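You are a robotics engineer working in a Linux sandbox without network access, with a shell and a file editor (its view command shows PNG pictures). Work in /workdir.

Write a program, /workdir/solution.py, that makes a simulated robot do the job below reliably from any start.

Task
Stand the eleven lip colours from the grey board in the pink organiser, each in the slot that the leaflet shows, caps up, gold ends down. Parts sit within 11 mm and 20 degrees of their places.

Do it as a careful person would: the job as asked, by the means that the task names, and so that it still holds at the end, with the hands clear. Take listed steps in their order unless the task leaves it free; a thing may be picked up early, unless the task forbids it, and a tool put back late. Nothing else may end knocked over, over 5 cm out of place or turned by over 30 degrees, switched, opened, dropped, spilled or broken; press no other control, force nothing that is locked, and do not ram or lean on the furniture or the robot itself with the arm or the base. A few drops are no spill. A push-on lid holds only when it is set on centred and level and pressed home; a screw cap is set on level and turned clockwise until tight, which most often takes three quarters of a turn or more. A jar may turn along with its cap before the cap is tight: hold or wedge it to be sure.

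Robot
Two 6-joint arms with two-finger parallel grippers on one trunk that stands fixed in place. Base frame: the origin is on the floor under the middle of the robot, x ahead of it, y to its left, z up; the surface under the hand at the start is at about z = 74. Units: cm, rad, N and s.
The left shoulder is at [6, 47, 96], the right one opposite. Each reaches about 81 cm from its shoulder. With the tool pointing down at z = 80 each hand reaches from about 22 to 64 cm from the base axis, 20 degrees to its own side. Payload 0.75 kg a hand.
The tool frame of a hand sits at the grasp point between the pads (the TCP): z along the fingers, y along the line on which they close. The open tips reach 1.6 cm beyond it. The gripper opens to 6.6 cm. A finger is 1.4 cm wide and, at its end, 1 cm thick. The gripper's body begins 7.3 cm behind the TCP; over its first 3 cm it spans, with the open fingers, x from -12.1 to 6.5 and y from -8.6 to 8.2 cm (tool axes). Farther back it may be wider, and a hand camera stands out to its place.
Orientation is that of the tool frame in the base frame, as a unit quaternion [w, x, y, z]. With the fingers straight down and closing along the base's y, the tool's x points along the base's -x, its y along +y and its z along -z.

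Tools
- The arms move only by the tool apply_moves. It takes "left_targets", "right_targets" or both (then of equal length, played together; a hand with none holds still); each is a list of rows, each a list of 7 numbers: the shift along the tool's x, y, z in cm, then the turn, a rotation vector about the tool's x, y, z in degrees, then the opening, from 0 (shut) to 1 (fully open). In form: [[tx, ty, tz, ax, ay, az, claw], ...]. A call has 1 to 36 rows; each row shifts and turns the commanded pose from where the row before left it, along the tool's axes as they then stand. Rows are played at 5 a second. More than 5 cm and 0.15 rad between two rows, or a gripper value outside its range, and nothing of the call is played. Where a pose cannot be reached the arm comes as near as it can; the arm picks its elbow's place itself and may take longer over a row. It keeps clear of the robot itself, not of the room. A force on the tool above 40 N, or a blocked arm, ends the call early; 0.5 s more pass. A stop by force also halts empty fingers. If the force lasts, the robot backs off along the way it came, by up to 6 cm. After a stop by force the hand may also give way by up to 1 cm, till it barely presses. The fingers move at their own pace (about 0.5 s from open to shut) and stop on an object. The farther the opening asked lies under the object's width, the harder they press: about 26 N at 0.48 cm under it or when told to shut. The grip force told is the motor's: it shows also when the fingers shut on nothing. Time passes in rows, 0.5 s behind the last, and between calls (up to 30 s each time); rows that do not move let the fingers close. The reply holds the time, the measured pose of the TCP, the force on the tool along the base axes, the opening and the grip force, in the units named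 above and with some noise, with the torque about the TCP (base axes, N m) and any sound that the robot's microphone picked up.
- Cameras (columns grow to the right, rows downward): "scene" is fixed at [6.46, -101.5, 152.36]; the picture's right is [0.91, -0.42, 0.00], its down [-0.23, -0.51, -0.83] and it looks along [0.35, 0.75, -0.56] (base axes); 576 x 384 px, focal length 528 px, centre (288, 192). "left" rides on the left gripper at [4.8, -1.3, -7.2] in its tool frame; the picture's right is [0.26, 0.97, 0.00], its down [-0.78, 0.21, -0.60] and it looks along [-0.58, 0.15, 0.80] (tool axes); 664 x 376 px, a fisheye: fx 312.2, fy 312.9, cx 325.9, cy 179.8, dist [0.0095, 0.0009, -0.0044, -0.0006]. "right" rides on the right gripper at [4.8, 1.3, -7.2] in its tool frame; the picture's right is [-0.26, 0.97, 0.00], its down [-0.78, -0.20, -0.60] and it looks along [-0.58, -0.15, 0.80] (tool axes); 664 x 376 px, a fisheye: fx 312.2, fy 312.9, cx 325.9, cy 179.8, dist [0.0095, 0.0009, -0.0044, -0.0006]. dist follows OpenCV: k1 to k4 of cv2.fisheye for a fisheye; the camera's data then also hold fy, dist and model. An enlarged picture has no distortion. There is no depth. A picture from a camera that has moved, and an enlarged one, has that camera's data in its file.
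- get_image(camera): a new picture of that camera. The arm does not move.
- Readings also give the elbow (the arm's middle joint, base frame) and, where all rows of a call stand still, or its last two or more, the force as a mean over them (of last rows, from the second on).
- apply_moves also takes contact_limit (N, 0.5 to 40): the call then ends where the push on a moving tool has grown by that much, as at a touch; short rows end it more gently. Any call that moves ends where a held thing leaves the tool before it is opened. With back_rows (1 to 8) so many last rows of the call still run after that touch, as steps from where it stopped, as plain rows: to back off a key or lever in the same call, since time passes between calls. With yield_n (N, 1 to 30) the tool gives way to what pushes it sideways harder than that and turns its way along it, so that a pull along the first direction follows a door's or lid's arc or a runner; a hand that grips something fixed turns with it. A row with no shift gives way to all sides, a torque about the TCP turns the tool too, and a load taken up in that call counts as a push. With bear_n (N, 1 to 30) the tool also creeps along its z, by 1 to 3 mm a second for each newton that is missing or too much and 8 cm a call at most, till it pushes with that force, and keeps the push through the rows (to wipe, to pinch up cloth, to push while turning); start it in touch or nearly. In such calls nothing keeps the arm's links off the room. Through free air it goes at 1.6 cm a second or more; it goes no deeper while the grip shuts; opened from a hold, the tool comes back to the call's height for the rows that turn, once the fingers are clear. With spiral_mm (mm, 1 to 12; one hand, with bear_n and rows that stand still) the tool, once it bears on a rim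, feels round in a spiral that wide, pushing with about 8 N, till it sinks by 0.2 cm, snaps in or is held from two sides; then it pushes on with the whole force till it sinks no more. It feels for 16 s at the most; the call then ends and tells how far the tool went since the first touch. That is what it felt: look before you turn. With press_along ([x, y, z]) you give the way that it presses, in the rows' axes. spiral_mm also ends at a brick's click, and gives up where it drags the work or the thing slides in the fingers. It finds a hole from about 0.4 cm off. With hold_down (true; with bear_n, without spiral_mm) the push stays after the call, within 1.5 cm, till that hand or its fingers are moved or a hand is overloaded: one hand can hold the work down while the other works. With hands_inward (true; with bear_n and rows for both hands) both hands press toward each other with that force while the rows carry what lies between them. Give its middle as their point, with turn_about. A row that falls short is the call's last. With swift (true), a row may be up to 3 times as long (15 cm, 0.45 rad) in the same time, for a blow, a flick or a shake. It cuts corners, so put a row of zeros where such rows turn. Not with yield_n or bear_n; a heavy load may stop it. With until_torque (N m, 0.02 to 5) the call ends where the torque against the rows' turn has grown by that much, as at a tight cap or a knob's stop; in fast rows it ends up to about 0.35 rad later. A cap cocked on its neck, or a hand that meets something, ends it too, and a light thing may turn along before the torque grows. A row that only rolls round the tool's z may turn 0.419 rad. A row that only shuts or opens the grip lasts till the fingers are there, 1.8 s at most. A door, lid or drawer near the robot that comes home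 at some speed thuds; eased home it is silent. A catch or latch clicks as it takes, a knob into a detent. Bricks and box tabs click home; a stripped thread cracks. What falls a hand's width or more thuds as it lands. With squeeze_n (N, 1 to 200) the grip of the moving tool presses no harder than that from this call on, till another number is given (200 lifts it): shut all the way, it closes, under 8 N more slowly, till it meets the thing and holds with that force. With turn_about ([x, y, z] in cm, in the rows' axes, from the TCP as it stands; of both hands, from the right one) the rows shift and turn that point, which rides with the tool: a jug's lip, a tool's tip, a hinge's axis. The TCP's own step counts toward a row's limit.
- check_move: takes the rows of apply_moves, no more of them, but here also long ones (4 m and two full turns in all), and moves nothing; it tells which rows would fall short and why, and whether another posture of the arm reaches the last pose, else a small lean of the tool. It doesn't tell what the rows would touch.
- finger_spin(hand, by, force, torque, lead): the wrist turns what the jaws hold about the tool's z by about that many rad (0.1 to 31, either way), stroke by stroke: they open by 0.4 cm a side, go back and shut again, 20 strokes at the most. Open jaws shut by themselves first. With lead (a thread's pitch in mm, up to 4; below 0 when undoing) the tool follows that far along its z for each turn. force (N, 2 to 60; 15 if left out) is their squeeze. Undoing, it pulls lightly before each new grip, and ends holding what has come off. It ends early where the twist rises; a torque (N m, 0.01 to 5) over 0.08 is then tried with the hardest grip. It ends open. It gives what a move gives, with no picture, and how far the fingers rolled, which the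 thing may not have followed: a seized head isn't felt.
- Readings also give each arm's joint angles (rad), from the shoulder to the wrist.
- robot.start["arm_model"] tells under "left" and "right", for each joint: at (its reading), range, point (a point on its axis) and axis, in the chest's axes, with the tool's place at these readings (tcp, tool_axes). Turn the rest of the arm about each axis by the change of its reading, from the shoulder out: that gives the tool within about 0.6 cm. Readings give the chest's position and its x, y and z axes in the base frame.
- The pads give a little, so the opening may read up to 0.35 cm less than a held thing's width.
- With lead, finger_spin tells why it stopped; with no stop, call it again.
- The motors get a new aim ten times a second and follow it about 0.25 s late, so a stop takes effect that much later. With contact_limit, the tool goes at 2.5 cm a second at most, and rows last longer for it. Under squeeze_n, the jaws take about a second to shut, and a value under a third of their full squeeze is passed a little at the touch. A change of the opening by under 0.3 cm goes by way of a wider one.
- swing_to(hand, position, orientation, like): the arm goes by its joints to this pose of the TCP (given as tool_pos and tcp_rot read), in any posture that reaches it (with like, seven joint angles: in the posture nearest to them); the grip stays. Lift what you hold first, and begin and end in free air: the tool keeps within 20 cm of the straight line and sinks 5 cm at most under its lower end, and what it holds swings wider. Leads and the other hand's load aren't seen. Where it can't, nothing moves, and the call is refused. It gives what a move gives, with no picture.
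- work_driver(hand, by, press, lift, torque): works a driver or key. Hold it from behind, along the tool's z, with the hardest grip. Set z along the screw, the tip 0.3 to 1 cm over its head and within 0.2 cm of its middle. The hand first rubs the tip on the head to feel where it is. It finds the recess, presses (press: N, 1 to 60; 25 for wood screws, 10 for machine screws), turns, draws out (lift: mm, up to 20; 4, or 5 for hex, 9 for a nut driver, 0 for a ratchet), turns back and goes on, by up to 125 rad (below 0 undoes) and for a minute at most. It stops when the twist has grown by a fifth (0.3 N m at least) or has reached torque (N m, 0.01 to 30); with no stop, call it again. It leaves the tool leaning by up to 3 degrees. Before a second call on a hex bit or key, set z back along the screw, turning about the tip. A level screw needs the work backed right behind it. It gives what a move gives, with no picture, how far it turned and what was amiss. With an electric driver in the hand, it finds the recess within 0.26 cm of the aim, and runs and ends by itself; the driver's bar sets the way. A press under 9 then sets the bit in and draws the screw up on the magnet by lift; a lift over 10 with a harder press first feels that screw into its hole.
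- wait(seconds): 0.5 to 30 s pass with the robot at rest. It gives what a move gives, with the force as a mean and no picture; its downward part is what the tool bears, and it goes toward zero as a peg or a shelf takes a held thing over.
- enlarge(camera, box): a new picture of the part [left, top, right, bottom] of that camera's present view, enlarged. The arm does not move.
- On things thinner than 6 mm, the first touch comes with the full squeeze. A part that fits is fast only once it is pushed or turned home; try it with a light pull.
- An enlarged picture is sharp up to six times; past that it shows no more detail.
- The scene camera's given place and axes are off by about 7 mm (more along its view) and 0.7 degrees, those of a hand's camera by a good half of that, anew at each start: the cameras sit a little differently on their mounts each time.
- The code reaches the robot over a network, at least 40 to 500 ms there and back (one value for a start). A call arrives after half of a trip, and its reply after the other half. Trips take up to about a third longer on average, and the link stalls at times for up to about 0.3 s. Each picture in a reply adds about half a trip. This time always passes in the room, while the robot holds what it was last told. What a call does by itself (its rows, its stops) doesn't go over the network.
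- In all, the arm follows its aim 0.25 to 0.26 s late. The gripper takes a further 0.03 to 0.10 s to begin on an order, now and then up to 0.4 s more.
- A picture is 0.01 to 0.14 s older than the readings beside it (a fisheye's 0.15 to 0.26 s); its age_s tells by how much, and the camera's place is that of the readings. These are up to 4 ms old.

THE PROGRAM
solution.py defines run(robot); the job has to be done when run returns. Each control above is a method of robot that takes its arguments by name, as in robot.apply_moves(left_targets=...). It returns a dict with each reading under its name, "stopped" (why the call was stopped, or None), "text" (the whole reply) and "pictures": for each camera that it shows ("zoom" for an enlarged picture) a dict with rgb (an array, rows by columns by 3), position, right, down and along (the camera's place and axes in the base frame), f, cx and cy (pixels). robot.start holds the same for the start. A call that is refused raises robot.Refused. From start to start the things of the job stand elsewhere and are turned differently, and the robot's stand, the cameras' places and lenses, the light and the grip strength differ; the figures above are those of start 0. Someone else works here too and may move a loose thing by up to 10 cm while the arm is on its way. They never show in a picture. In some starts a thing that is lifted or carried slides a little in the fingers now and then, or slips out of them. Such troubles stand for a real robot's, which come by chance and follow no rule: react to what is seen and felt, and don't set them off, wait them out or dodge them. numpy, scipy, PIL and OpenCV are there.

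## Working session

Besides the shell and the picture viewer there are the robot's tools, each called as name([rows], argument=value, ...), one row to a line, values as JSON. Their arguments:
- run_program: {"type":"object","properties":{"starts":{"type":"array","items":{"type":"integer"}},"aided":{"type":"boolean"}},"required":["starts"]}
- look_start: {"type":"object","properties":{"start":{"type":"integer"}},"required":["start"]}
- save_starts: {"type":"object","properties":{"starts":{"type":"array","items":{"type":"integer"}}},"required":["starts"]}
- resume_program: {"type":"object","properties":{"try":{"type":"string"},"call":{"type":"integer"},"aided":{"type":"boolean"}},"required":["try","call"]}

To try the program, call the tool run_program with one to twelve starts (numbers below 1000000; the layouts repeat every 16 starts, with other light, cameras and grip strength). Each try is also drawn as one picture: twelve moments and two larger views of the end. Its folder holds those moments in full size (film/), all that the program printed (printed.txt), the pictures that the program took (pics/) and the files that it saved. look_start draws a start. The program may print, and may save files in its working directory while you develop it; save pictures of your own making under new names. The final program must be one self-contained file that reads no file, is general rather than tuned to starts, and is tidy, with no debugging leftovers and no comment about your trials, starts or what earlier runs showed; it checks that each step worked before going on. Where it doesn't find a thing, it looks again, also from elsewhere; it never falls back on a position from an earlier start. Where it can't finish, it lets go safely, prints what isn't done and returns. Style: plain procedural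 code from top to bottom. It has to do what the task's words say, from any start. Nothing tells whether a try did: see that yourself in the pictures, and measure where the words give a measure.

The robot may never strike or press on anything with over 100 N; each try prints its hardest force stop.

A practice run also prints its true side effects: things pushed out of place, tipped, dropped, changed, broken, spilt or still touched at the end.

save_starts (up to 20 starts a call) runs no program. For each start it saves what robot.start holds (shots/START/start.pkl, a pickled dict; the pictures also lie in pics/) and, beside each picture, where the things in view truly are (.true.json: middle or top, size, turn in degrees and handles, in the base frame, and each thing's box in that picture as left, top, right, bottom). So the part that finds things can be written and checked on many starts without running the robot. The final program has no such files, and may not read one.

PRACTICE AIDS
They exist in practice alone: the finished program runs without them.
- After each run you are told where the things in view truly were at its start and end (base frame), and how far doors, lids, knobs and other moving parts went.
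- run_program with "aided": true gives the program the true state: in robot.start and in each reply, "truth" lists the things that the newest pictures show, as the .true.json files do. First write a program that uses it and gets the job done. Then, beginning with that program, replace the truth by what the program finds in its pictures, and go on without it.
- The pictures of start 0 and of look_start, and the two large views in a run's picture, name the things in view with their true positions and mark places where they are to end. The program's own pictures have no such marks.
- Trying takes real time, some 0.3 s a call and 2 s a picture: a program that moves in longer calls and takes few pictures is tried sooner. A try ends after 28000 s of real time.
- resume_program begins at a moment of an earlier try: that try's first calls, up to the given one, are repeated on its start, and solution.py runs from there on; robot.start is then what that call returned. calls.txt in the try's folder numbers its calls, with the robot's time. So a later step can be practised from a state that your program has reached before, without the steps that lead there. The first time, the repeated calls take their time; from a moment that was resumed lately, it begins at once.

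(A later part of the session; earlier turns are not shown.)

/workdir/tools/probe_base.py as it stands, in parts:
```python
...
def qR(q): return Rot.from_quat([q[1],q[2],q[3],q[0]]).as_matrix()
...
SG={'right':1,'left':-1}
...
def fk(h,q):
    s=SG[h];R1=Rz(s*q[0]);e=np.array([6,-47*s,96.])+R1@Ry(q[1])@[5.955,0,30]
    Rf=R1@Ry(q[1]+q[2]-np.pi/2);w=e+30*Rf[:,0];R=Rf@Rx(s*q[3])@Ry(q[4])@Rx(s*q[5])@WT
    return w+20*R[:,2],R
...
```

View /tmp/lay.png

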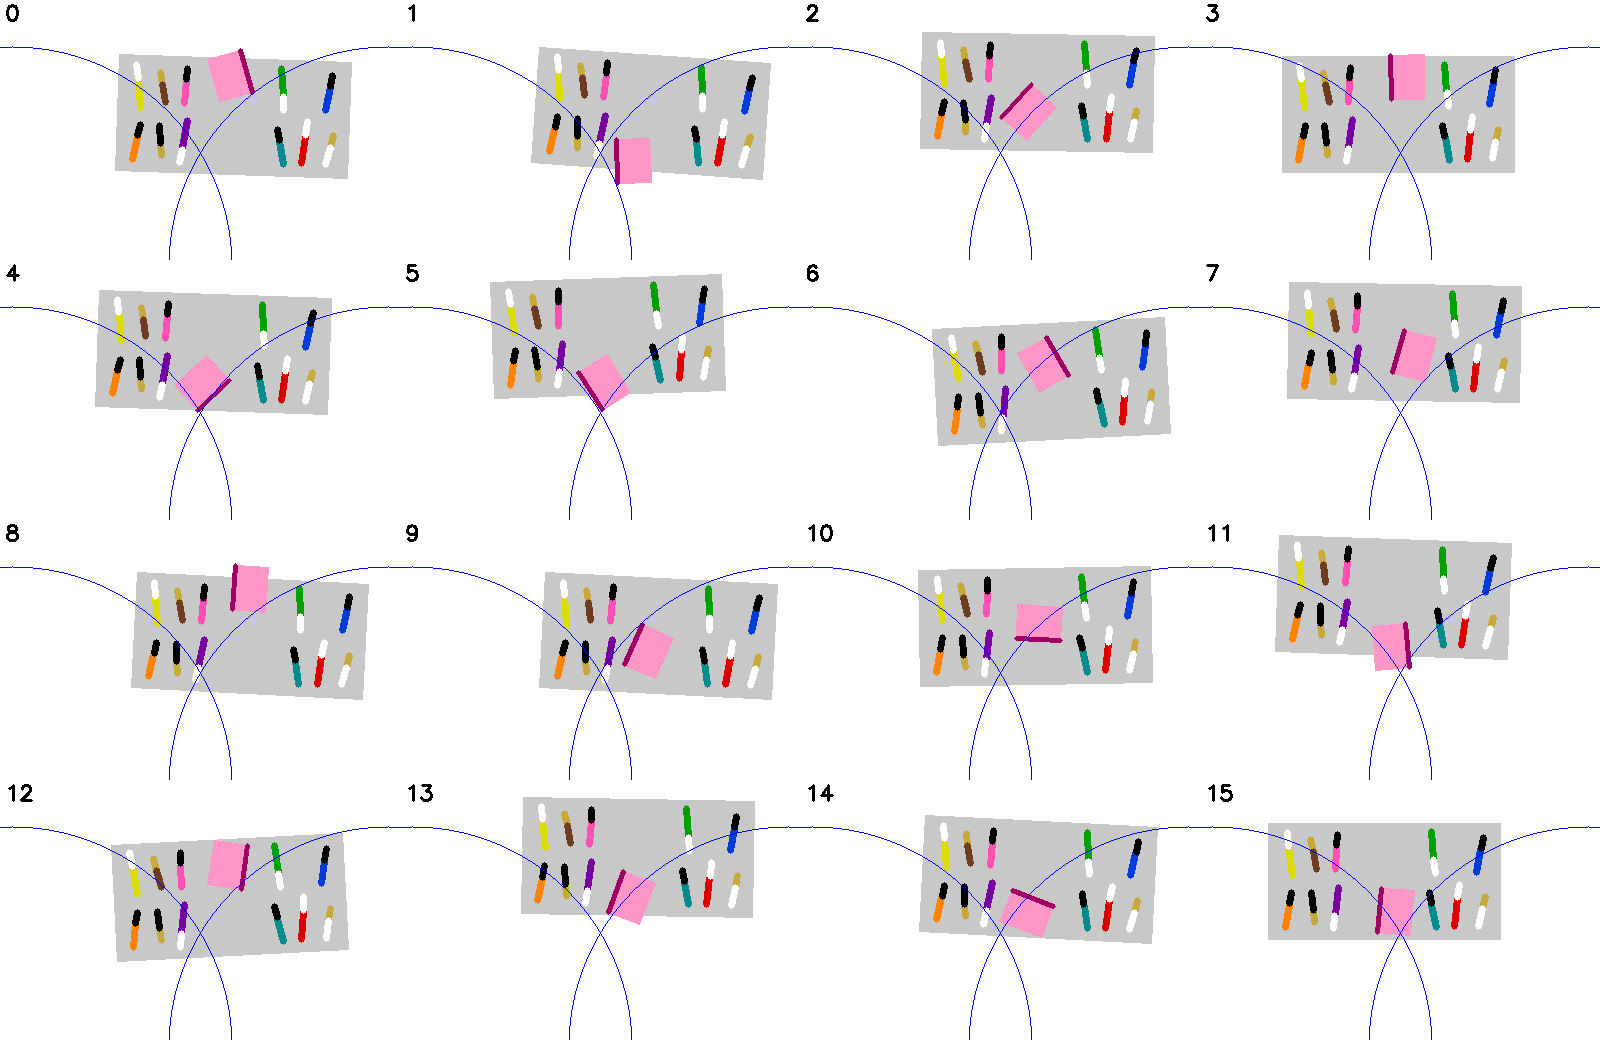

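```bash
cd /workdir && cat > /tmp/b.py <<'E'
import sys;sys.path.insert(0,'tools')
from probe_base import *
D=pickle.load(open('runs/005_start9/data.pkl','rb'))
V=[p for p in D['pics'] if p['tag']=='view'];Ls=[l for l in D['log'] if l['tag']=='view']
print(len(V),len(Ls),V[0]['pic'].keys(),V[0]['pic']['position'],V[0]['pic']['right'],V[0]['pic'].get('age_s'))
for h in('right','left'):
    A=[];B=[]
    for v,L in zip(V,Ls):
        if L['h']!=h: continue
        p,R=fk(h,np.delete(L['r'][h+'_joint angles'],2));Rt=qR(L['r'][h+'_tcp_rot'])
        A.append(L['r'][h+'_tool_pos']-p);B.append(v['pic']['position']-Rt@[4.83,1.28*SG[h],-7.235]-p)
    print(h,np.mean(A,0).round(3),np.std(A,0).round(3),np.mean(B,0).round(3),np.std(B,0).round(3))
for s in range(16):
    r=pickle.load(open(f'shots/{s}/start.pkl','rb'));o=[]
    for h in('right','left'):
        p,R=fk(h,np.delete(r[h+'_joint angles'],2));Rt=qR(r[h+'_tcp_rot']);pic=r['pictures'][h]
        o+=[(r[h+'_tool_pos']-p).round(2),(pic['position']-Rt@[4.83,1.28*SG[h],-7.235]-p).round(2),(Rt.T@pic['along']).round(3)]
    print(s,*o,r['chest position'])
print(r.keys());print(r['arm_model']['right'])
print(Ls[0]['r']['text'])
E
python /tmp/b.py; cat tools/fric.py; cat runs/007_start9/printed.txt | head -40
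```

```text
44 44 dict_keys(['position', 'right', 'down', 'along', 'f', 'cx', 'cy', 'fy', 'dist', 'model', 'age_s', 'rgb']) [ 49.42 -25.01  93.91] [-0.3178 -0.8432 -0.4337] 0.198
right [ 0.    -0.012  0.021] [0.024 0.028 0.034] [-0.046 -0.094 -0.015] [0.022 0.029 0.036]
left [0.011 0.016 0.03 ] [0.034 0.029 0.055] [0.107 0.099 0.03 ] [0.033 0.031 0.049]
0 [0.   0.06 0.03] [ 0.07  0.05 -0.01] [-0.58  -0.151  0.801] [-0.03 -0.02  0.03] [-0.13 -0.01  0.  ] [-0.579  0.153  0.801] [0.0, -0.0, 96.02]
1 [ 0.01 -0.03  0.05] [-0.06 -0.    0.02] [-0.576 -0.155  0.802] [ 0.02  0.04 -0.  ] [ 0.09 -0.03  0.  ] [-0.577  0.151  0.803] [0.01, 0.01, 96.01]
2 [0.02 0.06 0.03] [-0.01 -0.03 -0.02] [-0.577 -0.155  0.802] [-0.02 -0.02  0.01] [0.08 0.07 0.02] [-0.577  0.152  0.803] [-0.0, -0.0, 96.01]
3 [0.01 0.01 0.05] [-0.02  0.09  0.02] [-0.576 -0.154  0.803] [-0.  0.  0.] [-0.04 -0.09  0.01] [-0.575  0.153  0.804] [-0.01, -0.0, 96.01]
4 [ 0.04 -0.01 -0.02] [ 0.05  0.07 -0.08] [-0.578 -0.152  0.802] [-0.05  0.03  0.05] [-0.08 -0.08  0.04] [-0.575  0.153  0.803] [-0.01, -0.02, 96.0]
5 [ 0.06 -0.03  0.05] [ 0.1  -0.11  0.02] [-0.577 -0.151  0.803] [ 0.   -0.02  0.05] [-0.04  0.09  0.05] [-0.577  0.155  0.802] [0.0, -0.0, 96.01]
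6 [-0.02  0.01 -0.03] [-0.08 -0.05 -0.02] [-0.578 -0.152  0.802] [ 0.01 -0.03  0.02] [ 0.25  0.06 -0.23] [-0.578  0.154  0.801] [0.0, -0.01, 95.99]
7 [-0.01  0.03  0.04] [-0.06  0.06  0.  ] [-0.576 -0.151  0.803] [ 0.03 -0.    0.02] [ 0.13 -0.05  0.01] [-0.576  0.154  0.803] [0.0, -0.0, 95.99]
8 [-0.01  0.02  0.06] [-0.03  0.11  0.04] [-0.578 -0.153  0.802] [-0.   -0.03 -0.03] [-0.02 -0.13  0.01] [-0.577  0.151  0.803] [-0.0, 0.01, 95.98]
9 [0.04 0.04 0.05] [-0.02 -0.05  0.01] [-0.577 -0.154  0.802] [-0.05  0.02  0.04] [0.06 0.09 0.06] [-0.578  0.153  0.802] [0.01, -0.02, 95.99]
10 [0.03 0.01 0.06] [0.01 0.08 0.02] [-0.576 -0.154  0.803] [ 0.05 -0.02  0.04] [ 0.02 -0.07  0.04] [-0.577  0.152  0.803] [-0.02, -0.01, 96.02]
11 [-0.   -0.    0.06] [0.04 0.04 0.03] [-0.573 -0.153  0.805] [0.01 0.02 0.02] [-0.07 -0.03  0.01] [-0.575  0.151  0.804] [-0.01, 0.02, 95.99]
12 [-0.01  0.   -0.  ] [0.02 0.09 0.  ] [-0.576 -0.152  0.804] [-0.    0.02  0.06] [-0.04 -0.05  0.1 ] [-0.576  0.153  0.803] [-0.0, 0.0, 96.0]
13 [0.   0.02 0.03] [0.1  0.05 0.01] [-0.576 -0.153  0.803] [-0.02 -0.02  0.01] [-0.16 -0.02 -0.02] [-0.578  0.153  0.802] [-0.01, -0.01, 95.99]
14 [ 0.06 -0.02  0.05] [-0.02 -0.06  0.01] [-0.576 -0.154  0.803] [0.01 0.06 0.01] [ 0.12  0.11 -0.03] [-0.576  0.154  0.803] [0.0, -0.01, 96.01]
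15 [-0.01  0.04  0.01] [ 0.01 -0.01 -0.03] [-0.577 -0.154  0.802] [-0.02 -0.04  0.01] [-0.03  0.09  0.02] [-0.577  0.151  0.803] [-0.01, 0.0, 96.0]
dict_keys(['stopped', 'text', 'time', 'left_tool_pos', 'left_tcp_rot', 'left_wrist_force', 'left_torque', 'left_gripper_width', 'left_gripper_force', 'left_joint angles', 'left_elbow', 'right_tool_pos', 'right_tcp_rot', 'right_wrist_force', 'right_torque', 'right_gripper_width', 'right_gripper_force', 'right_joint angles', 'right_elbow', 'chest position', 'chest axes', 'pictures', 'arm_model'])
{'at': [0.96063, 0.57683, 0.0, 0.82537, 0.00052, 1.75406, 0.96011], 'range': [[-3.05433, 3.05433], [-1.81514, 1.22173], [0.0, 0.0], [0.03491, 3.10669], [-3.05433, 3.05433], [-1.8326, 2.19911], [-3.05433, 3.05433]], 'point': [[6.0, -47.0, -4.8], [6.0, -47.0, 0.0], [6.0, -47.0, 0.0], [18.24, -29.5, 21.9], [29.53, -13.34, 25.26], [35.18, -5.26, 26.93], [35.09, -5.39, 16.46]], 'axis': [[0.0, 0.0, 1.0], [-0.8195, 0.573, 0.0], [0.0, 0.0, 0.0], [-0.8195, 0.573, 0.0], [0.5649, 0.8079, 0.1679], [-0.8196, 0.573, 0.0005], [-0.0088, -0.0117, -0.9999]], 'slides': [False, False, False, False, False, False, False], 'tcp': [35.02, -5.5, 6.96], 'tool_axes': [[-1.0, 0.0003, 0.008], [0.0002, 0.9999, -0.0117], [-0.008, -0.0117, -0.9999]]}
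time: 32.0
left_tool_pos: [20.02, 35.11, 105.89]
left_tcp_rot: [0.002, 0.174, 0.985, -0.002]
left_wrist_force: [0.5, -0.4, 1.0]
left_torque: [0.0, -0.02, 0.01]
left_gripper_width: 6.6
left_gripper_force: 0.1
left_joint angles: [0.7, -0.588, 0.0, 2.105, 0.002, 1.62, 0.349]
left_elbow: [-3.06, 54.6, 124.27]
right_tool_pos: [44.06, -20.26, 88.84]
right_tcp_rot: [-0.249, 0.967, -0.02, -0.055]
right_wrist_force: [-2.2, -1.6, 0.9]
right_torque: [0.0, 0.09, 0.05]
right_gripper_width: 6.56
right_gripper_force: 0.0
right_joint angles: [0.403, 0.412, 0.0, 1.679, 0.6, 1.025, -3.011]
right_elbow: [22.13, -40.16, 120.91]
right joints allow a turn about the tool's z of: [5.934, 0.0]
chest position: [0.01, -0.02, 95.99]
chest axes: [[1.0, 0.0, 0.0], [0.0, 1.0, 0.0], [0.0, 0.0, 1.0]]
import sys;sys.path.insert(0,'tools')
from probe_base import *
def pot(h,q,m):
    s=SG[h];R1=Rz(s*q[0]);e=R1@Ry(q[1])@[5.955,0,30];Rf=R1@Ry(q[1]+q[2]-np.pi/2);p,R=fk(h,q);w=p-20*R[:,2]
    return .8*e[2]*.66+.9*(e+15*Rf[:,0])[2]+.8*(w+9*R[:,2]-m*R[:,0])[2]
def grav(h,q): return np.array([-(pot(h,q+1e-4*e,1)-pot(h,q,1))/1e-4 for e in np.eye(6)])*.098
D=pickle.load(open(sys.argv[1],'rb'))
prev={};rows=[]
for L in D['log']:
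    h=L['h'];r=L['r'];q=ik(h,np.array(r[h+'_tool_pos']),qR(r[h+'_tcp_rot']));qc=ik(h,L['p'],L['R'])
    if q is None or qc is None: prev.pop(h,None);continue
    if h in prev: rows.append((h,q-prev[h],qc-q,grav(h,q),L['tag']))
    prev[h]=q
for h in('right','left'):
  for j in range(6):
    out=''
    for sg in(1,-1):
        a=np.array([(r[2][j],r[3][j]) for r in rows if r[0]==h and r[1][j]*sg>.006])
        if len(a)<4: continue
        A=np.c_[np.ones(len(a)),a[:,1]] if j in(1,2,3,4) else np.ones((len(a),1))
        c=np.linalg.lstsq(A,a[:,0],rcond=None)[0]
        out+=f' | dir{sg:+d} n={len(a)} mean {a[:,0].mean()*1e3:.1f} sd {a[:,0].std()*1e3:.1f} fit {np.round(c*1e3,1)} res {(a[:,0]-A@c).std()*1e3:.1f} g {a[:,1].min():.1f}..{a[:,1].max():.1f}'
    print(h,j,out)
 left t 4.9 cmd [ 20.  35. 106.] err [ 0.22 -0.03 -0.04] [-0.5 -0.3  0.1] q [0.698, -0.583, 0.0, 2.1, 0.003, 1.616, 0.351] F [3.1, -1.3, 1.8] w 6.6 
 right t 11.4 cmd [ 48.  -5. 100.] err [-0.15  0.02  0.87] [ 0.4 -0.6  0.4] q [0.632, 0.374, 0.0, 1.524, 0.969, 0.592, 1.888] F [0.5, -0.6, 1.5] w 6.6 
 right t 13.3 cmd [48. -5. 92.] err [-0.02  0.04  0.93] [ 0.7 -0.5  0.1] q [0.632, 0.487, 0.0, 1.628, 1.306, 0.496, 1.504] F [0.8, -0.4, 1.6] w 6.6 
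```

```bash
cd /workdir && df -h . | tail -1; ls runs/005_start9/pics | head; head -8 runs/005_start9/calls.txt | cut -c1-250; python tools/fric.py runs/005_start9/data.pkl; python -c "import cv2,numpy,scipy;print(cv2.__version__,numpy.__version__,scipy.__version__)"
```

```text
/dev/vda        252G  1.6G   80G   2% /
000_left.json
000_left.png
000_right.json
000_right.png
000_scene.json
000_scene.png
006_zoom.json
006_zoom.png
008_zoom.json
008_zoom.png
1 3.9 s apply_moves
2 4.9 s apply_moves
3 9.8 s apply_moves
4 10.8 s apply_moves
5 11.0 s enlarge
6 13.1 s apply_moves
7 13.3 s enlarge
8 18.3 s apply_moves
right 0  | dir+1 n=16 mean 3.4 sd 1.8 fit [3.4] res 1.8 g -0.0..-0.0 | dir-1 n=18 mean -0.4 sd 2.6 fit [-0.4] res 2.6 g -0.0..-0.0
right 1  | dir+1 n=32 mean 13.3 sd 3.3 fit [27.3 -2. ] res 2.8 g 4.3..8.7 | dir-1 n=37 mean -23.3 sd 6.8 fit [ 5.2 -4.6] res 3.2 g 1.2..8.5
right 2  | dir+1 n=21 mean 3.1 sd 3.2 fit [-10.7   3.9] res 3.1 g 3.1..3.7 | dir-1 n=17 mean -10.6 sd 4.8 fit [13.8 -6.9] res 4.7 g 3.0..3.7
right 3  | dir+1 n=25 mean -2.6 sd 4.8 fit [-0.6 15.3] res 3.7 g -0.5..0.2 | dir-1 n=26 mean -6.3 sd 5.9 fit [-6.3 15.7] res 5.0 g -0.3..0.5
right 4  | dir+1 n=34 mean 6.6 sd 4.1 fit [ 6.1 16.2] res 3.7 g -0.3..0.4 | dir-1 n=35 mean -4.7 sd 3.8 fit [-5.4 10.1] res 3.6 g -0.3..0.4
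right 5  | dir+1 n=39 mean 7.4 sd 6.0 fit [7.4] res 6.0 g -0.0..0.1 | dir-1 n=20 mean 1.3 sd 5.2 fit [1.3] res 5.2 g -0.0..0.1
left 0  | dir+1 n=18 mean 1.4 sd 1.4 fit [1.4] res 1.4 g -0.0..-0.0 | dir-1 n=17 mean -1.3 sd 4.0 fit [-1.3] res 4.0 g -0.0..-0.0
left 1  | dir+1 n=29 mean 12.9 sd 3.3 fit [36.5 -2.6] res 2.7 g 5.9..10.0 | dir-1 n=33 mean -29.3 sd 6.8 fit [ 6.4 -4.2] res 3.0 g 1.2..9.9
left 2  | dir+1 n=20 mean 3.9 sd 5.5 fit [-12.7   4.4] res 5.4 g 3.5..3.9 | dir-1 n=34 mean -10.9 sd 6.4 fit [-53.6  11.1] res 6.3 g 3.5..4.0
left 3  | dir+1 n=24 mean 2.7 sd 4.9 fit [ 3.9 10.6] res 4.2 g -0.5..0.4 | dir-1 n=24 mean -0.6 sd 4.7 fit [-0.7 11.7] res 4.0 g -0.4..0.4
left 4  | dir+1 n=32 mean 4.2 sd 5.1 fit [ 4.9 -3.1] res 5.1 g -0.1..0.4 | dir-1 n=36 mean -4.7 sd 4.3 fit [-5.9  5.1] res 4.2 g -0.1..0.4
left 5  | dir+1 n=35 mean 4.0 sd 4.7 fit [4.] res 4.7 g -0.0..0.1 | dir-1 n=21 mean -1.7 sd 6.7 fit [-1.7] res 6.7 g -0.0..0.1
4.12.0 2.3.5 1.16.1
```

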